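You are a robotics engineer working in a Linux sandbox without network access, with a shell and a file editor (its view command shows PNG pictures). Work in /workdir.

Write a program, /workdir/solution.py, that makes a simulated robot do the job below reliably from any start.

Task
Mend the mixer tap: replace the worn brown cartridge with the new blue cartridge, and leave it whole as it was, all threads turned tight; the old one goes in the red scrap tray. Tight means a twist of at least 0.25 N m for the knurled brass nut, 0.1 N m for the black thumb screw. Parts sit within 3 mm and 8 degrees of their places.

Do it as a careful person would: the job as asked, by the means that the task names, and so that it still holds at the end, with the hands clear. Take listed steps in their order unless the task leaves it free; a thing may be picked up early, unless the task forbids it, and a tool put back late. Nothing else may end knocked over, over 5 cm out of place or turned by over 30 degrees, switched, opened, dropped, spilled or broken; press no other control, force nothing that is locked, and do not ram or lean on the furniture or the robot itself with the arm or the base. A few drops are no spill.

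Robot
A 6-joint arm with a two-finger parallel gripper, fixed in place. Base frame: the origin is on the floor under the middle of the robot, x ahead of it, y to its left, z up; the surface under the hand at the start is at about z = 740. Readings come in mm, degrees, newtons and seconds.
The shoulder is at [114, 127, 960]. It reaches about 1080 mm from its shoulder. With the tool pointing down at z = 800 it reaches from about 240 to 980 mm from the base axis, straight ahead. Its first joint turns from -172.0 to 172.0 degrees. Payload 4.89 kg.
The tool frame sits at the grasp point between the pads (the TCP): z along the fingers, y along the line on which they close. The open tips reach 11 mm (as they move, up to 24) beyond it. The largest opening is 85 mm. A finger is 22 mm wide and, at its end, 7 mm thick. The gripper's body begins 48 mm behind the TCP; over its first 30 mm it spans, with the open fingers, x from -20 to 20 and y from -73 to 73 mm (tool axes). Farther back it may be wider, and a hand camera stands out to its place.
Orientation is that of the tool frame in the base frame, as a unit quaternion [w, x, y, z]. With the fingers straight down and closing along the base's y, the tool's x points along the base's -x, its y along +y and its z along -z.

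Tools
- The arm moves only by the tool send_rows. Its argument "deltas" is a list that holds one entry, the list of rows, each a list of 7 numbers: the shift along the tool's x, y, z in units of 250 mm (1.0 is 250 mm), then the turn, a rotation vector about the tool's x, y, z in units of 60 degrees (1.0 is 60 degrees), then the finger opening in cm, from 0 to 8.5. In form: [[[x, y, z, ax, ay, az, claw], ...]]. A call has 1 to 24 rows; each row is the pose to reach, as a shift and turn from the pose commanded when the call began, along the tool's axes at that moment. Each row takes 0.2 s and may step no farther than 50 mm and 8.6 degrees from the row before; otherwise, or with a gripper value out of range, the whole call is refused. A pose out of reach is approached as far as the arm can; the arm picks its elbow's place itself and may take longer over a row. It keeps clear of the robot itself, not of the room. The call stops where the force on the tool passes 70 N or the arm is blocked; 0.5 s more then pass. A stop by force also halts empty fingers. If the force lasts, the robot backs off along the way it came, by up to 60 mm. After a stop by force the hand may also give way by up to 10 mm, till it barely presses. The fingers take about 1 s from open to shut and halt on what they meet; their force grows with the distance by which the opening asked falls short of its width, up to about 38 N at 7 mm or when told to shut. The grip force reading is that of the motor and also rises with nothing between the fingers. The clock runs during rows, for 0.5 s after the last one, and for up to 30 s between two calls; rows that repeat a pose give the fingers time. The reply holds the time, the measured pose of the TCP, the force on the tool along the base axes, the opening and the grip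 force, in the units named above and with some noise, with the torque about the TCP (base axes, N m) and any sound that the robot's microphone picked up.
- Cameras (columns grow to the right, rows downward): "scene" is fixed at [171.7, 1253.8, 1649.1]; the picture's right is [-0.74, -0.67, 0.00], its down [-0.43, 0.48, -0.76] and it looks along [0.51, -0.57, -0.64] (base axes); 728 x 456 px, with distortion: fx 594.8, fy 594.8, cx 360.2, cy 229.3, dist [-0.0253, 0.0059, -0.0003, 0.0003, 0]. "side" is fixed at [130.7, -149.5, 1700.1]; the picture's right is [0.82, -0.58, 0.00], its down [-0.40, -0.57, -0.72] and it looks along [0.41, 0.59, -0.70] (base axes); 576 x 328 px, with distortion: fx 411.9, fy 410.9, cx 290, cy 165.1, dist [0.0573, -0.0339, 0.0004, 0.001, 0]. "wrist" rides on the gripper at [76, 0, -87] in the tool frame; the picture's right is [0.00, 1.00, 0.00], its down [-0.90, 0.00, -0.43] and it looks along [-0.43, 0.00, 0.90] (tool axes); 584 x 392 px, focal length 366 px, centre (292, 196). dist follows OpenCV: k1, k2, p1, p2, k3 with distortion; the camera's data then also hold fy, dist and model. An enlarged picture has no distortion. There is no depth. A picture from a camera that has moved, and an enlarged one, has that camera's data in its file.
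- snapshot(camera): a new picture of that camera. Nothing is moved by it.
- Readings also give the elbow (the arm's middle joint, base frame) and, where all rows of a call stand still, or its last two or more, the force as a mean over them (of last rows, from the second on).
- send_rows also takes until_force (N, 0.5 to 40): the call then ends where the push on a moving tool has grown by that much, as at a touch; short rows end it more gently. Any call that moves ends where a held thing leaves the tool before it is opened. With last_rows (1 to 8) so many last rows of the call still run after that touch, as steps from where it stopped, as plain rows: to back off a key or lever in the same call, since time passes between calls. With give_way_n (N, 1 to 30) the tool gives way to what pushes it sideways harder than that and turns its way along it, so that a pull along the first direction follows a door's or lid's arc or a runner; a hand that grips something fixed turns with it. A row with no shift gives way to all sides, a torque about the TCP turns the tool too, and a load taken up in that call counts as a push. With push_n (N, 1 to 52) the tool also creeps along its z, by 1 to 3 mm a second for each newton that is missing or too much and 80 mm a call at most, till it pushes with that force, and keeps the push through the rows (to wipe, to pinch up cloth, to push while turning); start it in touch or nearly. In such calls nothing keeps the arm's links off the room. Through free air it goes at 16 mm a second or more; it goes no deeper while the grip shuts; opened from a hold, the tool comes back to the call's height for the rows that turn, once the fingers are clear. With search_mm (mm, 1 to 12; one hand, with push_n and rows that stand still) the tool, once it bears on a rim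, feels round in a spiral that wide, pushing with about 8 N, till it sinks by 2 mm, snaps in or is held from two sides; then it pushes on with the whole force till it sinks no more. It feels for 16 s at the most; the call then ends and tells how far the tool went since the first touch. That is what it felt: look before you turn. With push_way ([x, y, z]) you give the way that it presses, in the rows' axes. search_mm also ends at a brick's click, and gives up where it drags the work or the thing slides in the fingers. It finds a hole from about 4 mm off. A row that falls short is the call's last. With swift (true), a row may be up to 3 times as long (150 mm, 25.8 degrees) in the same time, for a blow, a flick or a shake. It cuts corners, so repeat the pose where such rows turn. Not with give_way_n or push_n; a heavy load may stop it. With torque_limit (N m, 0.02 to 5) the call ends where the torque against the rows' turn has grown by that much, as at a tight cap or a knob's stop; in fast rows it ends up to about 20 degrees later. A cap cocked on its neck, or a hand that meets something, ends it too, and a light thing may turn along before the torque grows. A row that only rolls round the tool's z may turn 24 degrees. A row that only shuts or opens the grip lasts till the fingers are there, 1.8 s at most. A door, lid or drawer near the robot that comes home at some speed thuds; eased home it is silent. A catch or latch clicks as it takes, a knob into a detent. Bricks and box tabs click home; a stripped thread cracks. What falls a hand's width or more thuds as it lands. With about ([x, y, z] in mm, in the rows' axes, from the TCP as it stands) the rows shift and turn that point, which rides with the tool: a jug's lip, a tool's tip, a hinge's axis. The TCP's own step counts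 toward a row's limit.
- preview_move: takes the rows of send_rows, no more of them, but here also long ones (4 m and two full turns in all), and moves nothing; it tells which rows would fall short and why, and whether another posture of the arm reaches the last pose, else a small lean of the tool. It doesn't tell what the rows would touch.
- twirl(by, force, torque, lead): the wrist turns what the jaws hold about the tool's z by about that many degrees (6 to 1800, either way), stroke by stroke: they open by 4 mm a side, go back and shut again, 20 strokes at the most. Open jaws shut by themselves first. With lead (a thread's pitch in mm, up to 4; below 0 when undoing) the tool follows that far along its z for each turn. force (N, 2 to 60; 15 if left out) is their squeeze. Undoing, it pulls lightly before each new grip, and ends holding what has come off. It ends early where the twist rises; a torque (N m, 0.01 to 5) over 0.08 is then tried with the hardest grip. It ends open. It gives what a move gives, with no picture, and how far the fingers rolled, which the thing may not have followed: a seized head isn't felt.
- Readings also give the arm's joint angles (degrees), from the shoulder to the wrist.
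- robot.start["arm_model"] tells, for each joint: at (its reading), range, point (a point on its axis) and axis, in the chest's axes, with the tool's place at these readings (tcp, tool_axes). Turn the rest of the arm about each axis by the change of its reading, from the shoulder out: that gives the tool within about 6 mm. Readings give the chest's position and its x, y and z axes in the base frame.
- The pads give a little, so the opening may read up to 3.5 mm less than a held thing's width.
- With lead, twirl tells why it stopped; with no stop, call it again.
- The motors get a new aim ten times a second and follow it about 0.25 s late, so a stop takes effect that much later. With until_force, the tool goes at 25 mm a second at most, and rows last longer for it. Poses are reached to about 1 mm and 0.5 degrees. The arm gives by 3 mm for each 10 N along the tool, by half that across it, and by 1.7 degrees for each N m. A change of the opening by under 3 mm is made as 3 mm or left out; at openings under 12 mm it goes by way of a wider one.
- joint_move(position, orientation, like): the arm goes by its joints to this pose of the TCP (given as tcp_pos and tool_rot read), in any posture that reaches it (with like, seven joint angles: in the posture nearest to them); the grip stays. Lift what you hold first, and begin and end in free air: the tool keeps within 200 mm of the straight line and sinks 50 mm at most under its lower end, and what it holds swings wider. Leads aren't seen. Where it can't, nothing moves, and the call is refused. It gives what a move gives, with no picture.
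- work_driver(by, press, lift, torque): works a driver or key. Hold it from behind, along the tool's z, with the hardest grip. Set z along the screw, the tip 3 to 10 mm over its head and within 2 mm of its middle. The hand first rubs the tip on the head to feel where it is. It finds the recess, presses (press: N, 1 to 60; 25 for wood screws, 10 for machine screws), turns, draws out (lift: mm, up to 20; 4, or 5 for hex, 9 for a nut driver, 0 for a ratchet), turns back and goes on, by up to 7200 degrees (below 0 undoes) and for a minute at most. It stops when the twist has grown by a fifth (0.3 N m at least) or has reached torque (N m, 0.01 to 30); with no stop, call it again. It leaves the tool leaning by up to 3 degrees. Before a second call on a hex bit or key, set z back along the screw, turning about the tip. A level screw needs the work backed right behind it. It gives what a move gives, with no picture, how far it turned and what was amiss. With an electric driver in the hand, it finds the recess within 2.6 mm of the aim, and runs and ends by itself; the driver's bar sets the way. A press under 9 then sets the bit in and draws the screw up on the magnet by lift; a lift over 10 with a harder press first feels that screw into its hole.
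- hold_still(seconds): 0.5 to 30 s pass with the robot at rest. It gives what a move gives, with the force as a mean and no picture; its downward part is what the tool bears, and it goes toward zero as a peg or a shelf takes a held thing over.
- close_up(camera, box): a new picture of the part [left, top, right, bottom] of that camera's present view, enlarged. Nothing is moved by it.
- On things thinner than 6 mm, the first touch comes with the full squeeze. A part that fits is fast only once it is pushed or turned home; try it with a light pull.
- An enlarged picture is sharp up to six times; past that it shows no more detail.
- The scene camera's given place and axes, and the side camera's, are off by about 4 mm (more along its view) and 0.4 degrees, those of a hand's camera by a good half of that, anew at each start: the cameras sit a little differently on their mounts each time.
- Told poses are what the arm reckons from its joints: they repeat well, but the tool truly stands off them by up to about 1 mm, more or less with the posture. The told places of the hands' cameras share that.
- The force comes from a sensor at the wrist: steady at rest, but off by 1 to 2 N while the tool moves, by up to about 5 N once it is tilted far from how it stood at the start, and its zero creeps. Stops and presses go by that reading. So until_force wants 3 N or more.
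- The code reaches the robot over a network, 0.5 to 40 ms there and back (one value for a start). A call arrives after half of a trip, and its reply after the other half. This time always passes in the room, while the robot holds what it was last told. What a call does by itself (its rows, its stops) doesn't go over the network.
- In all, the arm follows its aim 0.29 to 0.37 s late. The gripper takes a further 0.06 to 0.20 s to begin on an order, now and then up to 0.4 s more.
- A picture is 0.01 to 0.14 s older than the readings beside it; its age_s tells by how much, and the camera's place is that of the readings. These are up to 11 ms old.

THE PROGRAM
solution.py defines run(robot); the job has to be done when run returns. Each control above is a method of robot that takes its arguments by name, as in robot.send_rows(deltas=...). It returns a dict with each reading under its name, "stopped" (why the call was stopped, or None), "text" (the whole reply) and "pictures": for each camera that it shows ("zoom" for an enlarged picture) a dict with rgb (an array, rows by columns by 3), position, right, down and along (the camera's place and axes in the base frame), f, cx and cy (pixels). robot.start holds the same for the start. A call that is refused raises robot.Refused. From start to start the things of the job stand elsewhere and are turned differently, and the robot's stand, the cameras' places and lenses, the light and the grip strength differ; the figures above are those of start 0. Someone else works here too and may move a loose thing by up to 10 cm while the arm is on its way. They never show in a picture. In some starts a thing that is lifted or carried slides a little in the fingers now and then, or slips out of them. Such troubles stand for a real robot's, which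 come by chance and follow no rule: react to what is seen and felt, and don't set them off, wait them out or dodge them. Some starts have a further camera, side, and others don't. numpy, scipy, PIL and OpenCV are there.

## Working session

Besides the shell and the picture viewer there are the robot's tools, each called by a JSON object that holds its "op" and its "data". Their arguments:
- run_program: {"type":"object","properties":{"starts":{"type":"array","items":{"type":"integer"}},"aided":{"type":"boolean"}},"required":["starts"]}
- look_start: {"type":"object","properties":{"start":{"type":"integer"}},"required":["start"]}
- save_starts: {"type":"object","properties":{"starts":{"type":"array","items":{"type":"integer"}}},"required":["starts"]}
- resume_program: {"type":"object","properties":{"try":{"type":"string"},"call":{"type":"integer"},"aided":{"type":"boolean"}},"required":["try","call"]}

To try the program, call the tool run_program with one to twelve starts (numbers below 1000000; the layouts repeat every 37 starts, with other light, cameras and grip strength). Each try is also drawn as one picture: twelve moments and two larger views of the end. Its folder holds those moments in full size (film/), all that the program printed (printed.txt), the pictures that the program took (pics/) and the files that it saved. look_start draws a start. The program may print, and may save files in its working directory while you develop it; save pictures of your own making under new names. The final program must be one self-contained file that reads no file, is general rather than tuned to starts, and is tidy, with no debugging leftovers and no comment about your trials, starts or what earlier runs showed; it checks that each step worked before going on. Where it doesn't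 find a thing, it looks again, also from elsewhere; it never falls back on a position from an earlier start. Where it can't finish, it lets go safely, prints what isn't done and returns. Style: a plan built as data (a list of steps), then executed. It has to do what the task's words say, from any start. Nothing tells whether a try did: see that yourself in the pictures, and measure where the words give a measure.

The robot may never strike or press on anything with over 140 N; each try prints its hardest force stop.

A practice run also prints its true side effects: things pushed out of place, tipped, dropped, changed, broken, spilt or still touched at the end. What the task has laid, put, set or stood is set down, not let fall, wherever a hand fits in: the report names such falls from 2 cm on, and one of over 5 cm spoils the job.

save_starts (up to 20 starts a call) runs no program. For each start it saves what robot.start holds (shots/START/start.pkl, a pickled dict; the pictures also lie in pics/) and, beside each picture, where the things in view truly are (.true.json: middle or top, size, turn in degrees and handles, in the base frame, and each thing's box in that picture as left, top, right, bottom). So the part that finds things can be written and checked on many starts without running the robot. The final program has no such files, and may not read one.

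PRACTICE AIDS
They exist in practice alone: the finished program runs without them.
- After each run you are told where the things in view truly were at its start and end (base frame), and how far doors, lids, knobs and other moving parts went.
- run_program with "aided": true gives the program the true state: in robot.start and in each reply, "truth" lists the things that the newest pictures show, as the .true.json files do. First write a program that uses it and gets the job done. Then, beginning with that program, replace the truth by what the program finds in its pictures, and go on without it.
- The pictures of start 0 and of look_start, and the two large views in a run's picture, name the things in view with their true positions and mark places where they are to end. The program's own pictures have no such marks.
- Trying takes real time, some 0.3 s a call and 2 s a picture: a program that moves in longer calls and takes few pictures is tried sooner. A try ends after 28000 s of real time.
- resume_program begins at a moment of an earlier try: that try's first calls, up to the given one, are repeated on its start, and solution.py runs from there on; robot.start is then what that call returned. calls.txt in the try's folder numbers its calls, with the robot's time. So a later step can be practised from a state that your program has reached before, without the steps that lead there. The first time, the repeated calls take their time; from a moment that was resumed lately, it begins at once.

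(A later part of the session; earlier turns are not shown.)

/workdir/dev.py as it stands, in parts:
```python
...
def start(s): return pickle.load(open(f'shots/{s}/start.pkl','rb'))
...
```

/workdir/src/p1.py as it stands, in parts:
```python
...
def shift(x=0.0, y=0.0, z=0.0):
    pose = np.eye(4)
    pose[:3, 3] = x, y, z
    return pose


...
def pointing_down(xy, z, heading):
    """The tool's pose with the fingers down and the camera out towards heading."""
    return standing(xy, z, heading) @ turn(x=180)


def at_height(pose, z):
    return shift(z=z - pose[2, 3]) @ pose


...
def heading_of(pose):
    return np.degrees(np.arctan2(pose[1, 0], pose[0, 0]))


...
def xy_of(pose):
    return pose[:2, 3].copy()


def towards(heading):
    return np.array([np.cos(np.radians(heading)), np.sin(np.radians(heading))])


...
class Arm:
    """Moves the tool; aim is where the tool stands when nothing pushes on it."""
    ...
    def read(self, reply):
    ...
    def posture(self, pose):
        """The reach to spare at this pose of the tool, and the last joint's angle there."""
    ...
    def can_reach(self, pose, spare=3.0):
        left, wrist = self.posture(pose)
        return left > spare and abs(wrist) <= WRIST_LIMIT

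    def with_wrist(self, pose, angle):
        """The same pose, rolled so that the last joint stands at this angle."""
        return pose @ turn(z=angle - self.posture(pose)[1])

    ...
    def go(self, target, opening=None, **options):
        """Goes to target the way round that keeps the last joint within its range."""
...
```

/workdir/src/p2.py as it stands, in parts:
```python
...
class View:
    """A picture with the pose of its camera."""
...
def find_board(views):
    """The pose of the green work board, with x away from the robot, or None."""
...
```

```bash
cd /workdir && cat dev.py mont.py t3.py lib0.py e.py; cat shots/0/pics/*wrist*.true.json 2>/dev/null | head -80; ls shots/0 shots/0/pics
```

```text
import pickle, json, glob, numpy as np, cv2
from PIL import Image
np.set_printoptions(precision=2,suppress=True,linewidth=200)
def start(s): return pickle.load(open(f'shots/{s}/start.pkl','rb'))
def truth(s):
    th={}
    for f in glob.glob(f'shots/{s}/pics/*.true.json'):
        for t in json.load(open(f))['things']: th[t['name']]=t
    return th
def pic(path):
    c=json.load(open(path.replace('.png','.json')))
    c={k:(np.array(v) if isinstance(v,list) else v) for k,v in c.items()}
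    c['rgb']=np.array(Image.open(path).convert('RGB')); return c
def proj(c,P):
    d=np.asarray(P,float)-c['position']; z=d@c['along']; x=(d@c['right'])/z; y=(d@c['down'])/z
    if 'dist' in c:
        k1,k2,p1,p2,k3=c['dist']; r2=x*x+y*y; g=1+k1*r2+k2*r2**2+k3*r2**3
        x,y=x*g+2*p1*x*y+p2*(r2+2*x*x),y*g+p1*(r2+2*y*y)+2*p2*x*y
    return np.stack([c['cx']+c['f']*x,c['cy']+c.get('fy',c['f'])*y],-1)
def ortho(c,x0,x1,y0,y1,z,res):
    X,Y=np.meshgrid(np.arange(x0,x1,res),np.arange(y0,y1,res),indexing='ij')
    uv=proj(c,np.stack([X,Y,np.full_like(X,z)],-1)).astype(np.float32)
    return cv2.remap(c['rgb'],uv[...,0],uv[...,1],cv2.INTER_LINEAR)
import sys
from PIL import Image, ImageDraw
def mont(files,out,cols=3,scale=1.0):
    ims=[Image.open(f).convert('RGB') for f in files]
    ims=[i.resize((int(i.width*scale),int(i.height*scale)),Image.LANCZOS) for i in ims]
    w=max(i.width for i in ims);h=max(i.height for i in ims)
    rows=(len(ims)+cols-1)//cols
    M=Image.new('RGB',(w*cols,h*rows))
    for k,(i,f) in enumerate(zip(ims,files)):
        M.paste(i,((k%cols)*w,(k//cols)*h))
        ImageDraw.Draw(M).text(((k%cols)*w+3,(k//cols)*h+3),'/'.join(f.split('/')[-3::2]),fill=(255,255,0))
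    M.save(out)
if __name__=='__main__':
    mont(sys.argv[4:],sys.argv[1],int(sys.argv[2]),float(sys.argv[3]))
exec(open('src/p1.py').read()+open('src/p2.py').read())
import dev,time
class Rb: pass
for s in range(37):
    d=dev.start(s); r=Rb(); r.start=d; a=Arm(r); t=time.time()
    b=find_board([View(p) for n,p in d['pictures'].items() if n!='wrist']); b2=find_board([View(d['pictures']['scene'])])
    print(s,b[:2,3],round(heading_of(b)),b2[:2,3],round(heading_of(b2)),round(time.time()-t,1),np.round([a.length,a.sideways,a.wrist_link,a.hand_length,*a.posture(a.pose),a.wrist],1))
import numpy as np, time
from scipy.spatial.transform import Rotation as Rot
np.set_printoptions(precision=2,suppress=True,linewidth=200)
def R_of(q): return Rot.from_quat([q[1],q[2],q[3],q[0]]).as_matrix()
def q_of(R):
    x,y,z,w=Rot.from_matrix(R).as_quat(); return [float(w),float(x),float(y),float(z)]
def down(yaw): return Rot.from_euler('z',yaw,degrees=True).as_matrix()@np.diag([-1.,1,-1])
def tip(w): return 11+np.sqrt(57.5**2-(37-(85.4-w)/2)**2)-44
class Arm:
    def __init__(s,robot):
        s.r=robot; s.truth={}; s.take(robot.start,'start'); s.gap=s.last['finger_gap']; s.sync()
    def take(s,r,what,verbose=False):
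        if 'tcp_pos' in r and what not in('snap','zoom'):
            s.last=r; s.p=np.array(r['tcp_pos']); s.R=R_of(r['tool_rot'])
            yaw=np.degrees(np.arctan2(-s.R[1,0],-s.R[0,0]))
            extra=[l for l in r['text'].split('\n') if not l.startswith(('time_s','tcp_pos','tool_rot','force:','wrist_torque','finger_gap','grasp_force','joint angles','elbow','chest','joints allow'))]
            print(f"{r['time_s']:6.1f} {what:10s} p{s.p} yaw {yaw:.1f} z{s.R[:2,2]*57.3} F{r['force']} T{r['wrist_torque']} gap {r['finger_gap']} gf {r['grasp_force']} j6 {r['joint angles'][-1]} {[e[:110] for e in extra]}")
        for t in r.get('truth',[]) if isinstance(r.get('truth',[]),list) else r['truth'].get('things',[]):
            s.truth[t['name']]=t
        return r
    def show(s,*names):
        for n,t in s.truth.items():
            if any(k in n for k in names): print('     TRUE',n,t.get('centre',t.get('top')),t['size'],'yaw',t['yaw'],'tilt',t.get('tilt'),t.get('foot_top_z'),{k:v for k,v in t.items() if k not in('name','centre','top','size','yaw','tilt','foot_top_z','box')})
    def yaw(s): return np.degrees(np.arctan2(-s.R[1,0],-s.R[0,0]))
    def sync(s): s.cp,s.cR=s.p.copy(),s.R.copy()
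    def send(s,rows,what,**kw):
        r=s.take(s.r.send_rows(deltas=[[[float(x) for x in r] for r in rows]],**kw),what)
        L=np.array(rows[-1]); s.cp=s.cp+s.cR@L[:3]*250; s.cR=s.cR@Rot.from_rotvec(L[3:6]*60,degrees=True).as_matrix()
        if r['stopped'] or 'push_n' in kw: s.sync()
        elif what=='move': print('        err',s.p-s.cp,Rot.from_matrix(s.R@s.cR.T).as_rotvec(degrees=True))
        return r
    def move(s,p=None,R=None,gap=None,step=40,astep=8,hold=0,**kw):
        p=s.cp if p is None else np.array(p,float); R=s.cR if R is None else R
        if gap is not None: s.gap=gap
        d=s.cR.T@(p-s.cp); rv=Rot.from_matrix(s.cR.T@R).as_rotvec(degrees=True)
        n=max(1,int(np.ceil(max(np.linalg.norm(d)/step,np.linalg.norm(rv)/astep))))
        if n+hold>24:
            f=20/n
            s.move(s.cp+(p-s.cp)*f,s.cR@Rot.from_rotvec(rv*f,degrees=True).as_matrix(),step=step,astep=astep,**kw)
            return s.move(p,R,step=step,astep=astep,hold=hold,**kw)
        return s.send([[*(d*min(1,k/n)/250),*(rv*min(1,k/n)/60),min(8.5,s.gap/10)] for k in range(1,n+1+hold)],'move',**kw)
    def rel(s,d,**kw): return s.move(s.cp+np.array(d,float),**kw)
    def grip(s,gap,**kw):
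        s.gap=gap
        return s.send([[0,0,0,0,0,0,gap/10]],'grip',**kw)
    def still(s,n=3,**kw): return s.send([[0,0,0,0,0,0,s.gap/10]]*n,'still',**kw)
    def jm(s,p,R):
        r=s.take(s.r.joint_move(position=[float(x) for x in p],orientation=q_of(R)),'jmove'); s.cp,s.cR=np.array(p,float),R; return r
    def twirl(s,**kw):
        r=s.take(s.r.twirl(**kw),'twirl'); s.sync(); return r
    def snap(s,c='wrist'): return s.take(s.r.snapshot(camera=c),'snap')
    def zoom(s,c,box): return s.take(s.r.close_up(camera=c,box=[int(b) for b in box]),'zoom')
    def scene_at(s,P,half=60,cam='scene'):
        c=s.r.start['pictures'][cam] if cam in s.r.start.get('pictures',{}) else s.snap(cam)['pictures'][cam]
        d=np.array(P)-c['position']; z=d@c['along']; u=c['cx']+c['f']*(d@c['right'])/z; v=c['cy']+c['f']*(d@c['down'])/z
        return s.zoom(cam,[u-half,v-half*.62,u+half,v+half*.62])
    def j6(s): return s.last['joint angles'][-1]
    def roll(s,deg,dz=0,step=24,hold=0,**kw):
        n=int(np.ceil(abs(deg)/step))
        rows=[[0,0,dz*min(1,k/n)/250,0,0,deg*min(1,k/n)/60,s.gap/10] for k in range(1,n+1+hold)]
        return s.send(rows,'roll',**kw)
def run(robot):
    a=Arm(robot); a.gap=0
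    T=np.array([642.2,557.1])
    a.snap(); a.zoom('wrist',[172,190,412,390])
    a.jm([*T,930],down(-150)); a.snap(); a.show('lever','screw')
    a.move([*T,912]); a.move([*T,912]+(a.cp-a.p)); a.snap(); a.show('lever','screw'); a.scene_at([*T,880],40)
    a.move([*T,880],step=3,until_force=5); a.snap(); a.show('lever','screw')
    a.rel([0,0,-3],hold=2); a.snap(); a.show('lever','screw'); a.rel([0,0,3])
    a.grip(46); a.move([*T,930],gap=32); a.snap(); a.show('lever','screw'); a.zoom('wrist',[212,130,372,270]); a.scene_at([*T,880],40)
    a.roll(-168-a.j6()); a.move([*T,912]); a.grip(0); a.snap(); a.show('lever','screw')
    a.rel([0,0,-6],step=2,until_force=4); a.snap(); a.show('lever','screw')
    for i in range(2):
        a.rel([0,0,-1.2]); a.roll(330,dz=0.73,torque_limit=0.1,hold=2); a.snap(); a.show('lever','screw')
        a.rel([0,0,1.2]); a.grip(30); a.roll(-168-a.j6() if i==0 else -a.j6())
        if i==0: a.grip(0)
    a.twirl(by=900,force=15,torque=0.15,lead=0.8); a.snap(); a.show('lever','screw','mixer')
    a.rel([0,0,40]); a.snap(); a.show('lever','screw','mixer')
{"time_s": 0.0, "things": [{"name": "mixer tap", "centre": [616.0, 542.0, 794.0], "size": [130.0, 167.0, 90.0], "yaw": -61.0, "tilt": 0, "foot_top_z": [749.0, 839.0]}, {"name": "blue cartridge", "centre": [647.0, 378.0, 778.0], "size": [25.0, 28.0, 58.0], "yaw": -24.0, "tilt": 0, "foot_top_z": [749.0, 807.0]}, {"name": "tap lever", "centre": [610.0, 539.0, 879.0], "size": [32.0, 105.0, 29.0], "yaw": -61.0, "tilt": 0, "foot_top_z": [864.0, 893.0]}, {"name": "chrome cover", "centre": [642.0, 557.0, 845.0], "size": [48.0, 48.0, 36.0], "yaw": -61.0, "tilt": 0, "foot_top_z": [827.0, 863.0]}, {"name": "black thumb screw", "centre": [642.0, 557.0, 884.0], "size": [18.0, 18.0, 22.0], "yaw": -61.0, "tilt":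 0, "foot_top_z": [873.0, 895.0]}, {"name": "scrap", "top": [641.0, 226.0, 753.0], "size": [94.0, 94.0], "yaw": 17.0}]}shots/0:
pics
start.pkl

shots/0/pics:
000_scene.json
000_scene.png
000_scene.true.json
000_side.json
000_side.png
000_side.true.json
000_wrist.json
000_wrist.png
000_wrist.true.json
```

```bash
cd /workdir && cat tab.py && python3 tab.py | head -50; ls runs/009_start0/pics | head -100; python3 mont.py v/a.png 2 1.0 start0/pics/000_scene.png start0/pics/000_wrist.png
```

```text
import pickle, json, glob, numpy as np
for s in range(37):
    d=pickle.load(open(f'shots/{s}/start.pkl','rb'))
    th={}
    for f in glob.glob(f'shots/{s}/pics/*.true.json'):
        for t in json.load(open(f))['things']: th[t['name']]=t
    print(s, list(d['pictures']), d['tcp_pos'], d['tool_rot'], d['arm_model']['point'][1], d['chest position'], 'scene',d['pictures']['scene']['position'], d['pictures']['scene']['rgb'].shape,d['pictures']['wrist']['rgb'].shape,d['pictures']['wrist']['f'])
    print('    ', '; '.join(f"{n[:14]} {t.get('centre',t.get('top'))} {t['size']} {t['yaw']}" for n,t in th.items()))
0 ['scene', 'wrist', 'side'] [574.3, -73.5, 1093.4] [0.0, 0.0, 1.0, 0.0] [114.0, 127.0, 0.0] [-0.2, -0.1, 959.9] scene [ 171.7 1253.8 1649.1] (456, 728, 3) (392, 584, 3) 365.9
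     mixer tap [616.0, 542.0, 794.0] [130.0, 167.0, 90.0] -61.0; blue cartridge [647.0, 378.0, 778.0] [25.0, 28.0, 58.0] -24.0; tap lever [610.0, 539.0, 879.0] [32.0, 105.0, 29.0] -61.0; chrome cover [642.0, 557.0, 845.0] [48.0, 48.0, 36.0] -61.0; black thumb sc [642.0, 557.0, 884.0] [18.0, 18.0, 22.0] -61.0; scrap [641.0, 226.0, 753.0] [94.0, 94.0] 17.0
1 ['scene', 'wrist', 'side'] [540.8, -149.0, 1144.1] [0.001, 0.0, 1.0, 0.0] [134.5, 116.2, 0.0] [0.0, 0.0, 960.1] scene [ 291.3 1032.3 1652.7] (456, 728, 3) (392, 584, 3) 365.9
     mixer tap [752.0, 416.0, 794.0] [130.0, 167.0, 90.0] -33.0; blue cartridge [753.0, 253.0, 778.0] [25.0, 28.0, 58.0] 113.0; tap lever [749.0, 411.0, 879.0] [32.0, 105.0, 29.0] -33.0; chrome cover [769.0, 442.0, 845.0] [48.0, 48.0, 36.0] -33.0; black thumb sc [769.0, 442.0, 884.0] [18.0, 18.0, 22.0] -33.0; scrap [734.0, 169.0, 753.0] [94.0, 94.0] -80.0
2 ['scene', 'wrist', 'side'] [559.9, 32.4, 1100.4] [0.001, 0.0, 1.0, 0.0] [88.3, 135.1, 0.0] [-0.1, 0.0, 959.8] scene [ 219.6 1039.4 1691.4] (456, 728, 3) (392, 584, 3) 365.9
     mixer tap [730.0, 403.0, 794.0] [130.0, 167.0, 90.0] -106.0; blue cartridge [691.0, 274.0, 778.0] [25.0, 28.0, 58.0] 78.0; tap lever [724.0, 405.0, 879.0] [32.0, 105.0, 29.0] -106.0; chrome cover [760.0, 395.0, 845.0] [48.0, 48.0, 36.0] -106.0; black thumb sc [760.0, 395.0, 884.0] [18.0, 18.0, 22.0] -106.0; scrap [671.0, 180.0, 753.0] [94.0, 94.0] -89.0; red scrap tray [671.0, 180.0, 760.0] [100.0, 100.0, 22.0] -89.0
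3 ['scene', 'wrist', 'side'] [547.9, 117.2, 1091.0] [0.0, 0.001, 1.0, 0.0] [64.7, 137.9, 0.0] [-0.2, -0.1, 960.0] scene [ 351.6 1229.7 1559.7] (456, 728, 3) (392, 584, 3) 365.9
     mixer tap [802.0, 370.0, 794.0] [130.0, 167.0, 90.0] -76.0; blue cartridge [768.0, 228.0, 778.0] [25.0, 28.0, 58.0] -57.0; tap lever [796.0, 369.0, 879.0] [32.0, 105.0, 29.0] -76.0; chrome cover [832.0, 378.0, 845.0] [48.0, 48.0, 36.0] -76.0; black thumb sc [832.0, 378.0, 884.0] [18.0, 18.0, 22.0] -76.0; scrap [736.0, 144.0, 753.0] [94.0, 94.0] -92.0; red scrap tray [736.0, 144.0, 760.0] [100.0, 100.0, 22.0] -92.0
4 ['scene', 'wrist', 'side'] [560.6, 6.1, 1117.8] [0.0, 0.0, 1.0, 0.0] [95.4, 133.4, 0.0] [-0.1, -0.1, 960.0] scene [  90.6 1484.1 1791.5] (456, 728, 3) (392, 584, 3) 365.9
     mixer tap [754.0, 477.0, 794.0] [130.0, 167.0, 90.0] -42.0; blue cartridge [721.0, 342.0, 778.0] [25.0, 28.0, 58.0] 177.0; tap lever [750.0, 473.0, 879.0] [32.0, 105.0, 29.0] -42.0; chrome cover [774.0, 500.0, 845.0] [48.0, 48.0, 36.0] -42.0; black thumb sc [774.0, 500.0, 884.0] [18.0, 18.0, 22.0] -42.0; scrap [704.0, 215.0, 753.0] [94.0, 94.0] 110.0; red scrap tray [704.0, 215.0, 760.0] [100.0, 100.0, 22.0] 110.0
5 ['scene', 'wrist', 'side'] [404.0, 320.4, 1131.8] [0.0, 0.0, 1.0, 0.0] [-1.4, 123.6, 0.0] [0.0, 0.1, 960.1] scene [ 321.1 1310.1 1503.6] (456, 728, 3) (392, 584, 3) 365.9
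     mixer tap [665.0, 491.0, 794.0] [130.0, 167.0, 90.0] -113.0; blue cartridge [698.0, 309.0, 778.0] [25.0, 28.0, 58.0] -176.0; tap lever [660.0, 494.0, 879.0] [32.0, 105.0, 29.0] -113.0; chrome cover [693.0, 479.0, 845.0] [48.0, 48.0, 36.0] -113.0; black thumb sc [693.0, 479.0, 884.0] [18.0, 18.0, 22.0] -113.0; scrap [671.0, 189.0, 753.0] [94.0, 94.0] -85.0
6 ['scene', 'wrist', 'side'] [266.9, 464.2, 1059.4] [0.0, -0.001, 1.0, -0.001] [-46.8, 87.4, 0.0] [0.0, -0.0, 960.0] scene [ 226.9  -73.1 1632.1] (456, 728, 3) (392, 584, 3) 365.9
     mixer tap [673.0, 449.0, 794.0] [130.0, 167.0, 90.0] -84.0; blue cartridge [656.0, 346.0, 778.0] [25.0, 28.0, 58.0] -30.0; tap lever [666.0, 448.0, 879.0] [32.0, 105.0, 29.0] -84.0; chrome cover [703.0, 452.0, 845.0] [48.0, 48.0, 36.0] -84.0; black thumb sc [703.0, 452.0, 884.0] [18.0, 18.0, 22.0] -84.0; scrap [624.0, 197.0, 753.0] [94.0, 94.0] -86.0
7 ['scene', 'wrist', 'side'] [318.1, 350.0, 1102.7] [0.0, 0.001, 1.0, 0.001] [-20.3, 112.2, 0.0] [-0.2, 0.1, 959.8] scene [ 215.5 1124.1 1566.7] (456, 728, 3) (392, 584, 3) 365.9
     mixer tap [769.0, 401.0, 794.0] [130.0, 167.0, 90.0] -110.0; blue cartridge [841.0, 232.0, 778.0] [25.0, 28.0, 58.0] -154.0; tap lever [764.0, 403.0, 879.0] [32.0, 105.0, 29.0] -110.0; chrome cover [798.0, 391.0, 845.0] [48.0, 48.0, 36.0] -110.0; black thumb sc [798.0, 391.0, 884.0] [18.0, 18.0, 22.0] -110.0; scrap [718.0, 67.0, 753.0] [94.0, 94.0] -90.0
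8 ['scene', 'wrist', 'side'] [375.5, 275.6, 1072.0] [0.0, 0.0, 1.0, 0.0] [7.3, 127.5, 0.0] [0.1, -0.1, 960.0] scene [ 373.1 1280.8 1670.7] (456, 728, 3) (392, 584, 3) 365.9
     mixer tap [744.0, 366.0, 794.0] [130.0, 167.0, 90.0] -87.0; blue cartridge [695.0, 265.0, 778.0] [25.0, 28.0, 58.0] -85.0; tap lever [738.0, 366.0, 879.0] [32.0, 105.0, 29.0] -87.0; chrome cover [774.0, 367.0, 845.0] [48.0, 48.0, 36.0] -87.0; black thumb sc [774.0, 367.0, 884.0] [18.0, 18.0, 22.0] -87.0; scrap [734.0, 178.0, 753.0] [94.0, 94.0] -156.0
9 ['scene', 'wrist', 'side'] [394.4, 264.9, 1073.0] [0.0, 0.0, 1.0, 0.0] [12.6, 129.6, 0.0] [-0.1, -0.0, 960.0] scene [ 188.8 1232.7 1941.4] (456, 728, 3) (392, 584, 3) 365.9
     mixer tap [753.0, 438.0, 794.0] [130.0, 167.0, 90.0] -50.0; blue cartridge [802.0, 236.0, 778.0] [25.0, 28.0, 58.0] 115.0; tap lever [748.0, 434.0, 879.0] [32.0, 105.0, 29.0] -50.0; chrome cover [776.0, 457.0, 845.0] [48.0, 48.0, 36.0] -50.0; black thumb sc [776.0, 457.0, 884.0] [18.0, 18.0, 22.0] -50.0; scrap [748.0, 126.0, 753.0] [94.0, 94.0] -88.0
10 ['scene', 'wrist', 'side'] [184.1, 577.5, 1096.7] [0.0, 0.0, 1.0, 0.0] [-64.8, 58.8, 0.0] [0.1, 0.0, 960.0] scene [ -65.9 1627.3 1651.9] (456, 728, 3) (392, 584, 3) 365.9
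     mixer tap [712.0, 563.0, 794.0] [130.0, 167.0, 90.0] -52.0; blue cartridge [765.0, 376.0, 778.0] [25.0, 28.0, 58.0] 80.0; tap lever [707.0, 559.0, 879.0] [32.0, 105.0, 29.0] -52.0; chrome cover [736.0, 581.0, 845.0] [48.0, 48.0, 36.0] -52.0; black thumb sc [736.0, 581.0, 884.0] [18.0, 18.0, 22.0] -52.0; scrap [708.0, 277.0, 753.0] [94.0, 94.0] 94.0
11 ['scene', 'wrist', 'side'] [280.0, 378.9, 1113.1] [0.001, 0.0, 1.0, 0.0] [-32.5, 102.4, 0.0] [-0.1, -0.3, 959.9] scene [ 388.8 1112.9 1739.2] (456, 728, 3) (392, 584, 3) 365.9
     mixer tap [701.0, 510.0, 794.0] [130.0, 167.0, 90.0] -68.0; blue cartridge [769.0, 380.0, 778.0] [25.0, 28.0, 58.0] 172.0; tap lever [695.0, 508.0, 879.0] [32.0, 105.0, 29.0] -68.0; chrome cover [729.0, 522.0, 845.0] [48.0, 48.0, 36.0] -68.0; black thumb sc [729.0, 522.0, 884.0] [18.0, 18.0, 22.0] -68.0; scrap [667.0, 222.0, 753.0] [94.0, 94.0] -91.0
12 ['scene', 'wrist', 'side'] [566.6, -7.7, 1082.1] [0.001, -0.002, 1.0, -0.001] [98.4, 132.6, 0.0] [-0.0, -0.0, 960.0] scene [ 100.9 1541.9 1609. ] (456, 728, 3) (392, 584, 3) 365.9
     mixer tap [693.0, 479.0, 794.0] [130.0, 167.0, 90.0] -49.0; blue cartridge [755.0, 305.0, 778.0] [25.0, 28.0, 58.0] 17.0; tap lever [688.0, 475.0, 879.0] [32.0, 105.0, 29.0] -49.0; chrome cover [716.0, 499.0, 845.0] [48.0, 48.0, 36.0] -49.0; black thumb sc [716.0, 499.0, 884.0] [18.0, 18.0, 22.0] -49.0; scrap [673.0, 152.0, 753.0] [94.0, 94.0] -44.0; red scrap tray [673.0, 152.0, 760.0] [100.0, 100.0, 22.0] -44.0
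13 ['scene', 'wrist', 'side'] [592.4, -53.7, 1121.0] [0.0, 0.0, 1.0, 0.0] [107.8, 129.5, 0.0] [0.0, 0.1, 960.1] scene [ 367.3 1021.5 1684.5] (456, 728, 3) (392, 584, 3) 365.9
     mixer tap [779.0, 426.0, 794.0] [130.0, 167.0, 90.0] -75.0; blue cartridge [900.0, 293.0, 778.0] [25.0, 28.0, 58.0] 134.0; tap lever [773.0, 424.0, 879.0] [32.0, 105.0, 29.0] -75.0; chrome cover [808.0, 434.0, 845.0] [48.0, 48.0, 36.0] -75.0; black thumb sc [808.0, 434.0, 884.0] [18.0, 18.0, 22.0] -75.0; scrap [795.0, 181.0, 753.0] [94.0, 94.0] 21.0
14 ['scene', 'wrist', 'side'] [584.2, 32.6, 1133.1] [0.0, 0.0, 1.0, 0.0] [86.8, 135.4, 0.0] [-0.2, 0.0, 960.2] scene [ 165.7  889.6 1660.4] (456, 728, 3) (392, 584, 3) 365.9
     mixer tap [706.0, 354.0, 794.0] [130.0, 167.0, 90.0] -40.0; blue cartridge [807.0, 206.0, 778.0] [25.0, 28.0, 58.0] -110.0; tap lever [702.0, 349.0, 879.0] [32.0, 105.0, 29.0] -40.0; chrome cover [725.0, 377.0, 845.0] [48.0, 48.0, 36.0] -40.0; black thumb sc [725.0, 377.0, 884.0] [18.0, 18.0, 22.0] -40.0; scrap [672.0, 63.0, 753.0] [94.0, 94.0] 98.0; red scrap tray [672.0, 63.0, 760.0] [100.0, 100.0, 22.0] 98.0
15 ['scene', 'wrist', 'side'] [569.7, 198.8, 1134.9] [0.0, 0.0, 1.0, 0.0] [42.8, 136.9, 0.0] [0.1, 0.1, 960.1] scene [ 449.7  958.7 1657.5] (456, 728, 3) (392, 584, 3) 365.9
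     mixer tap [791.0, 217.0, 794.0] [130.0, 167.0, 90.0] -76.0; blue cartridge [798.0, 107.0, 778.0] [25.0, 28.0, 58.0] 76.0; tap lever [785.0, 216.0, 879.0] [32.0, 105.0, 29.0] -76.0; chrome cover [820.0, 225.0, 845.0] [48.0, 48.0, 36.0] -76.0; black thumb sc [820.0, 225.0, 884.0] [18.0, 18.0, 22.0] -76.0; scrap [784.0, 5.0, 753.0] [94.0, 94.0] -83.0
16 ['scene', 'wrist', 'side'] [515.3, 116.8, 1146.3] [0.0, 0.0, 1.0, 0.0] [65.2, 137.9, 0.0] [-0.0, 0.0, 960.1] scene [ 149.9 1093.2 1485.8] (456, 728, 3) (392, 584, 3) 365.9
     mixer tap [718.0, 352.0, 794.0] [130.0, 167.0, 90.0] -103.0; blue cartridge [777.0, 199.0, 778.0] [25.0, 28.0, 58.0] 68.0; tap lever [712.0, 353.0, 879.0] [32.0, 105.0, 29.0] -103.0; chrome cover [747.0, 345.0, 845.0] [48.0, 48.0, 36.0] -103.0; black thumb sc [747.0, 345.0, 884.0] [18.0, 18.0, 22.0] -103.0; scrap [723.0, 61.0, 753.0] [94.0, 94.0] -90.0; red scrap tray [723.0, 61.0, 760.0] [100.0, 100.0, 22.0] -90.0
17 ['scene', 'wrist', 'side'] [434.8, 275.9, 1114.6] [0.001, -0.001, 1.0, 0.0] [13.7, 130.0, 0.0] [0.0, 0.1, 959.8] scene [ 189.6 1101.7 1599.5] (456, 728, 3) (392, 584, 3) 365.9
     mixer tap [695.0, 381.0, 794.0] [130.0, 167.0, 90.0] -93.0; blue cartridge [746.0, 178.0, 778.0] [25.0, 28.0, 58.0] -171.0; tap lever [689.0, 381.0, 879.0] [32.0, 105.0, 29.0] -93.0; chrome cover [725.0, 379.0, 845.0] [48.0, 48.0, 36.0] -93.0; black thumb sc [725.0, 379.0, 884.0] [18.0, 18.0, 22.0] -93.0; scrap [658.0, 87.0, 753.0] [94.0, 94.0] -86.0
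18 ['scene', 'wrist', 'side'] [414.3, 303.2, 1119.7] [0.0, 0.0, 1.0, 0.0] [4.2, 126.2, 0.0] [-0.1, 0.2, 960.1] scene [ 182.6 1512.5 1736.5] (456, 728, 3) (392, 584, 3) 365.9
     mixer tap [693.0, 419.0, 794.0] [130.0, 167.0, 90.0] -53.0; blue cartridge [698.0, 284.0, 778.0] [25.0, 28.0, 58.0] -69.0; tap lever [688.0, 415.0, 879.0] [32.0, 105.0, 29.0] -53.0; chrome cover [717.0, 437.0, 845.0] [48.0, 48.0, 36.0] -53.0; black thumb sc [717.0, 437.0, 884.0] [18.0, 18.0, 22.0] -53.0; scrap [709.0, 175.0, 753.0] [94.0, 94.0] -14.0
19 ['scene', 'wrist', 'side'] [490.7, 66.4, 1124.3] [0.001, 0.0, 1.0, 0.001] [82.1, 136.2, 0.0] [0.1, -0.1, 960.1] scene [ 191.7  980.8 1576.2] (456, 728, 3) (392, 584, 3) 365.9
     mixer tap [761.0, 279.0, 794.0] [130.0, 167.0, 90.0] -64.0; blue cartridge [739.0, 133.0, 778.0] [25.0, 28.0, 58.0] -106.0; tap lever [756.0, 277.0, 879.0] [32.0, 105.0, 29.0] -64.0; chrome cover [788.0, 293.0, 845.0] [48.0, 48.0, 36.0] -64.0; black thumb sc [788.0, 293.0, 884.0] [18.0, 18.0, 22.0] -64.0; scrap [748.0, 45.0, 753.0] [94.0, 94.0] -84.0
20 ['scene', 'wrist', 'side'] [599.2, -94.2, 1117.7] [0.0, 0.0, 1.0, 0.0] [116.3, 126.0, 0.0] [-0.0, 0.0, 960.1] scene [ 571.2 1291.9 1556.2] (456, 728, 3) (392, 584, 3) 365.9
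     mixer tap [804.0, 418.0, 794.0] [130.0, 167.0, 90.0] -87.0; blue cartridge [795.0, 271.0, 778.0] [25.0, 28.0, 58.0] -63.0; tap lever [798.0, 418.0, 879.0] [32.0, 105.0, 29.0] -87.0; chrome cover [834.0, 420.0, 845.0] [48.0, 48.0, 36.0] -87.0; black thumb sc [834.0, 420.0, 884.0] [18.0, 18.0, 22.0] -87.0; scrap [777.0, 119.0, 753.0] [94.0, 94.0] 41.0
21 ['scene', 'wrist', 'side'] [559.3, -39.7, 1041.4] [0.0, 0.0, 1.0, 0.0] [107.3, 129.6, 0.0] [0.1, -0.0, 959.9] scene [ 584.4 1218.9 1673.2] (456, 728, 3) (392, 584, 3) 365.9
     mixer tap [778.0, 476.0, 794.0] [130.0, 167.0, 90.0] -96.0; blue cartridge [854.0, 316.0, 778.0] [25.0, 28.0, 58.0] 127.0; tap lever [772.0, 477.0, 879.0] [32.0, 105.0, 29.0] -96.0; chrome cover [808.0, 473.0, 845.0] [48.0, 48.0, 36.0] -96.0; black thumb sc [808.0, 473.0, 884.0] [18.0, 18.0, 22.0] -96.0; scrap [773.0, 149.0, 753.0] [94.0, 94.0] -159.0; red scrap tray [773.0, 149.0, 760.0] [100.0, 100.0, 22.0] -159.0
22 ['scene', 'wrist', 'side'] [373.4, 415.5, 1095.2] [0.0, -0.001, 1.0, 0.001] [-25.0, 108.7, 0.0] [0.0, -0.0, 959.8] scene [ 313.1 1187.5 1640. ] (456, 728, 3) (392, 584, 3) 365.9
     mixer tap [765.0, 404.0, 794.0] [130.0, 167.0, 90.0] -127.0; blue cartridge [765.0, 222.0, 778.0] [25.0, 28.0, 58.0] 93.0; tap lever [760.0, 408.0, 879.0] [32.0, 105.0, 29.0] -127.0; chrome cover [789.0, 386.0, 845.0] [48.0, 48.0, 36.0] -127.0; black thumb sc [789.0, 386.0, 884.0] [18.0, 18.0, 22.0] -127.0; scrap [738.0, 106.0, 753.0] [94.0, 94.0] 58.0
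23 ['scene', 'wrist', 'side'] [285.3, 453.0, 1106.0] [0.001, 0.0, 1.0, 0.0] [-42.9, 91.9, 0.0] [0.1, -0.1, 960.0] scene [ 291.5 1141.5 1729.6] (456, 728, 3) (392, 584, 3) 365.9
     mixer tap [624.0, 503.0, 794.0] [130.0, 167.0, 90.0] -82.0; blue cartridge [731.0, 343.0, 778.0] [25.0, 28.0, 58.0] -49.0; tap lever [618.0, 502.0, 879.0] [32.0, 105.0, 29.0] -82.0; chrome cover [654.0, 507.0, 845.0] [48.0, 48.0, 36.0] -82.0; black thumb sc [654.0, 507.0, 884.0] [18.0, 18.0, 22.0] -82.0; scrap [628.0, 196.0, 753.0] [94.0, 94.0] -30.0
24 ['scene', 'wrist', 'side'] [577.5, -84.6, 1128.7] [0.0, 0.0, 1.0, 0.0] [116.3, 126.0, 0.0] [-0.0, -0.1, 960.0] scene [ 272.2 1106.7 1599.8] (456, 728, 3) (392, 584, 3) 365.9
     mixer tap [672.0, 402.0, 794.0] [130.0, 167.0, 90.0] -104.0; blue cartridge [694.0, 229.0, 778.0] [25.0, 28.0, 58.0] -8.0; tap lever [667.0, 403.0, 879.0] [32.0, 105.0, 29.0] -104.0; chrome cover [702.0, 394.0, 845.0] [48.0, 48.0, 36.0] -104.0; black thumb sc [702.0, 394.0, 884.0] [18.0, 18.0, 22.0] -104.0; scrap [675.0, 71.0, 753.0] [94.0, 94.0] -91.0; red scrap tray [675.0, 71.0, 760.0] [100.0, 100.0, 22.0] -91.0
133_wrist.json
133_wrist.png
136_wrist.json
136_wrist.png
137_zoom.json
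137_zoom.png
144_wrist.json
144_wrist.png
145_zoom.json
145_zoom.png
148_wrist.json
148_wrist.png
149_zoom.json
149_zoom.png
150_scene.json
150_scene.png
151_zoom.json
151_zoom.png
154_wrist.json
154_wrist.png
155_zoom.json
155_zoom.png
157_wrist.json
157_wrist.png
159_wrist.json
159_wrist.png
161_wrist.json
161_wrist.png
163_scene.json
163_scene.png
164_zoom.json
164_zoom.png
165_wrist.json
165_wrist.png
166_zoom.json
166_zoom.png
172_wrist.json
172_wrist.png
173_zoom.json
173_zoom.png
177_wrist.json
177_wrist.png
178_zoom.json
178_zoom.png
181_wrist.json
181_wrist.png
182_zoom.json
182_zoom.png
185_wrist.json
185_wrist.png
186_zoom.json
186_zoom.png
188_wrist.json
188_wrist.png
189_zoom.json
189_zoom.pngException ignored on flushing sys.stdout:
BrokenPipeError: [Errno 32] Broken pipe
```

View /workdir/v/a.png

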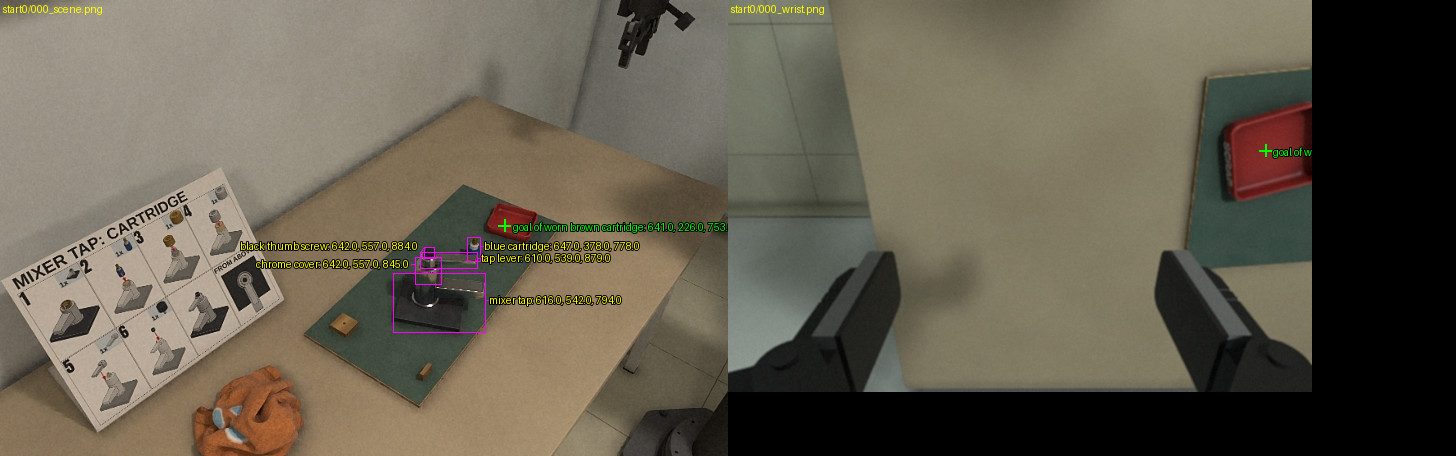

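```bash
cd /workdir && python3 mont.py v/a.png 3 1.0 runs/004_start0/pics/014_zoom.png runs/006_start0/pics/{036,041,062,068}_zoom.png runs/009_start0/pics/{137,145,149,155,166,173,178}_zoom.png
```

```text
(no output)
```

View /workdir/v/a.png

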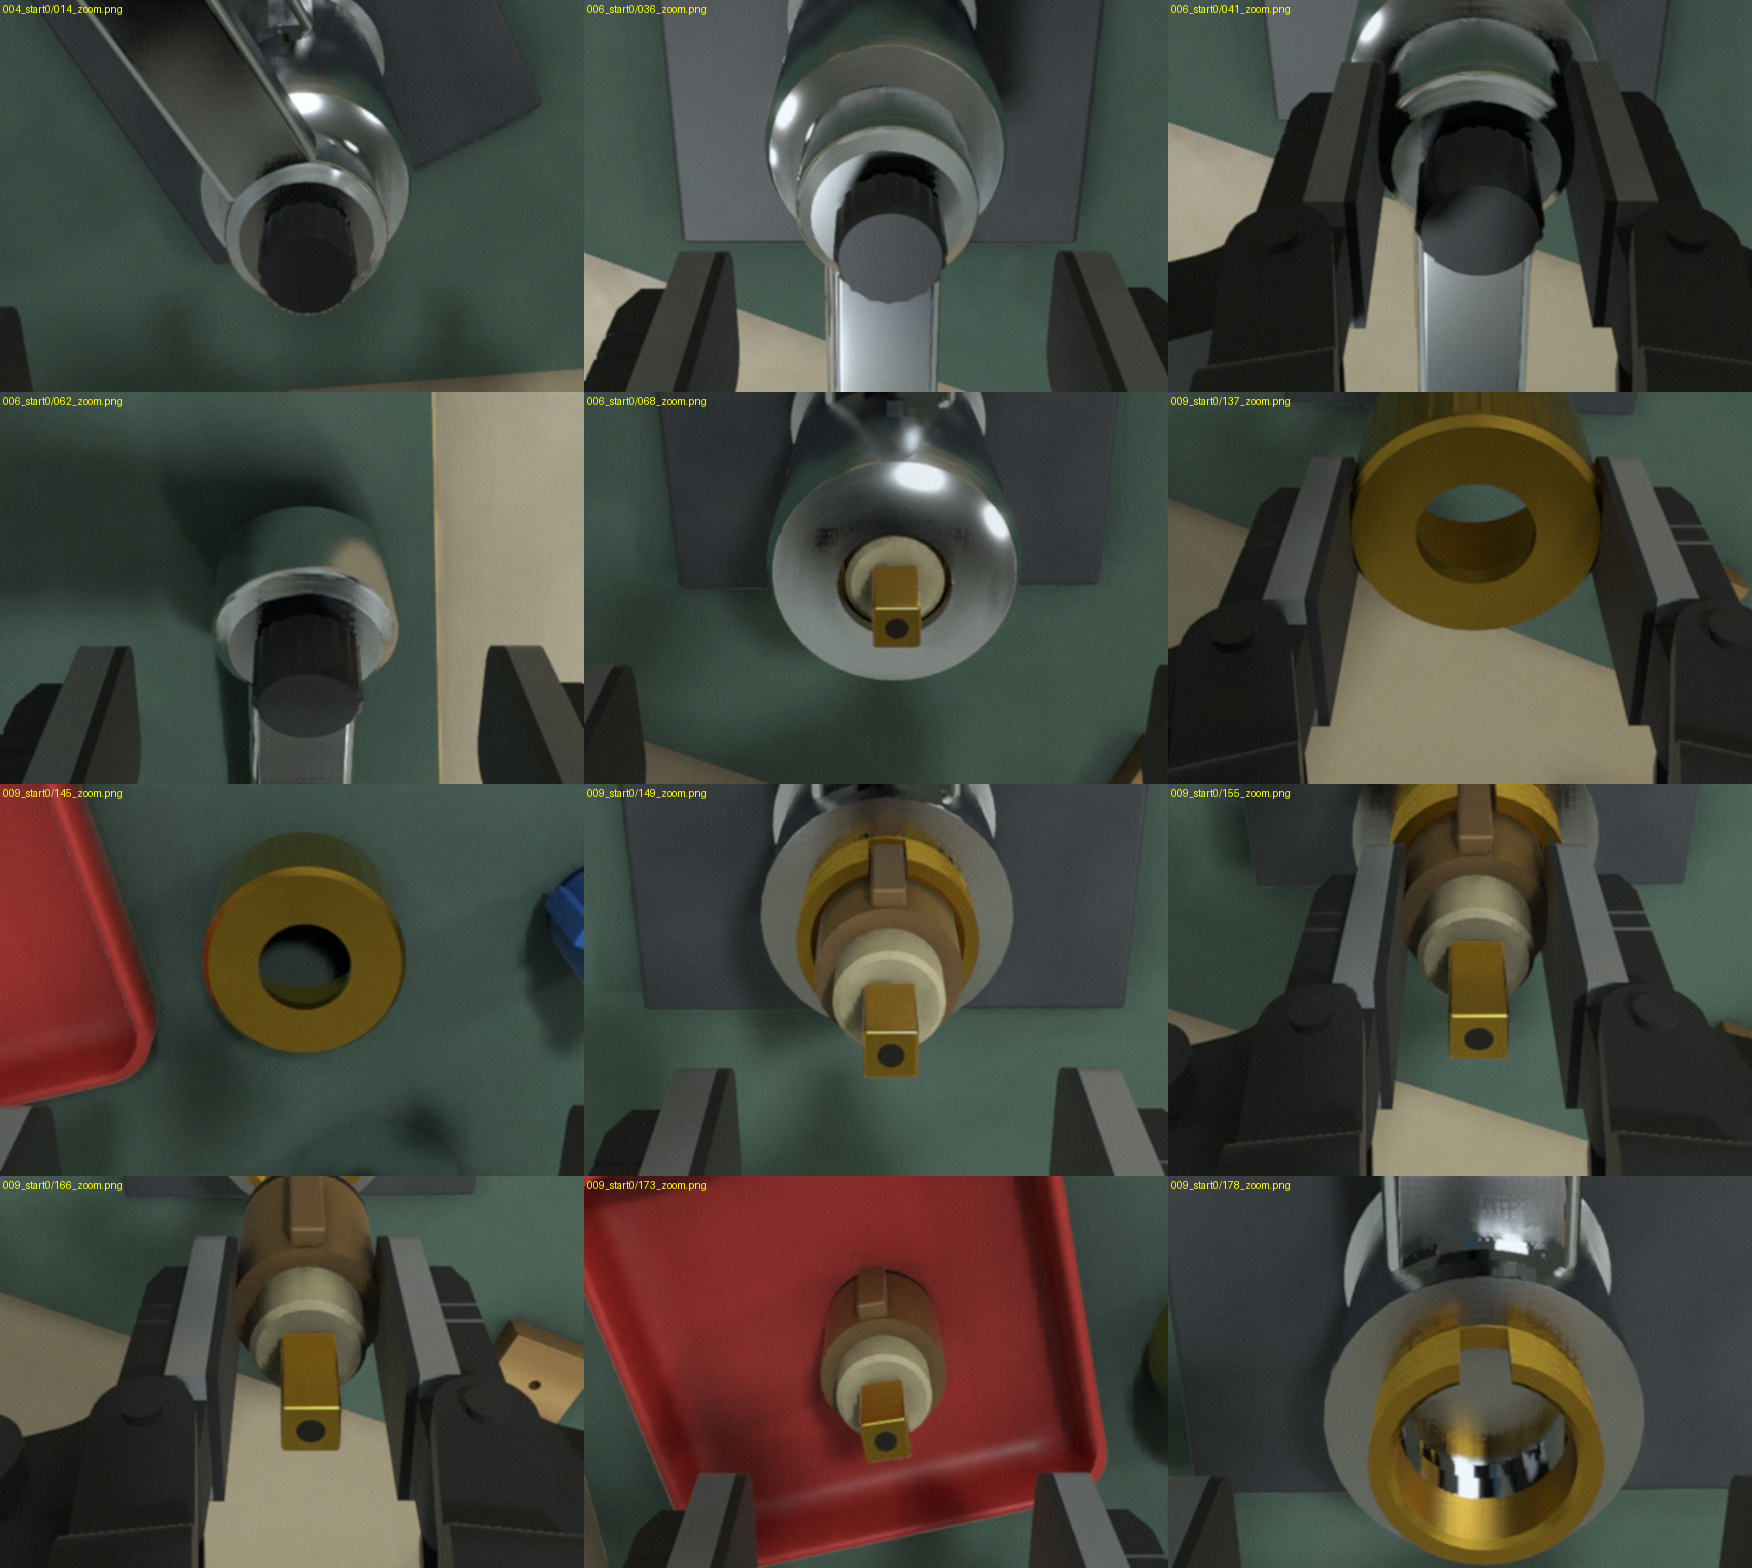

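```bash
cd /workdir && cat > e.py <<'EOF'
np.set_printoptions(precision=2,suppress=True,linewidth=200)
import json
def run(robot):
    arm=Arm(robot); T={}
    def note(r):
        for t in r.get('truth',[]): T[t['name']]=t
        return r
    note(robot.start)
    board=find_board([View(p) for n,p in robot.start['pictures'].items() if n!='wrist'])
    def snap():
        r=note(arm.read(robot.snapshot(camera='wrist'))); return View(r['pictures']['wrist'])
    def zoom(box):
        r=note(arm.read(robot.close_up(camera='wrist',box=[int(b) for b in box]))); return View(r['pictures']['zoom'])
    h=heading_of(board)+180
    for back in range(110,300,10):
        p=pointing_down(xy_of(board)+back*towards(h),1100,h)
        if arm.can_reach(p): break
    arm.go(p); snap(); print(back,arm.pose[:3,3],p[:3,3],arm.wrist)
    tap=np.array(T['black thumb screw']['centre'][:2])
    p=arm.with_wrist(pointing_down(tap,930,0),0)
    for z in (960,945,930):
        if arm.can_reach(at_height(p,z)): break
    arm.go(at_height(p,z)); 
    for a in (-120,0,120):
        arm.go(arm.with_wrist(p,a)); snap(); zoom([172,110,412,270]); print(arm.pose[:3,3],arm.wrist,arm.posture(arm.pose))
    arm.go(arm.with_wrist(p,0))
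    r=robot.send_rows(deltas=[[[0,0,0,0,0,0,8.5]]*2]); print({k:v for k,v in r.items() if k not in('text','truth')})
    for name in ('blue cartridge','scrap'):
        c=np.array(T[name].get('centre',T[name].get('top'))[:2])
        p=arm.with_wrist(pointing_down(c,930,0),0)
        while not arm.can_reach(p): p=p@shift(x=5)
        arm.go(p); snap()
        if name!='scrap': zoom([192,60,392,200])
    json.dump(T,open('truth.json','w'))
    print(arm.read(robot.hold_still(seconds=0.5))['time_s'])
EOF
cat src/p1.py src/p2.py e.py > solution.py
```

```text
(no output)
```

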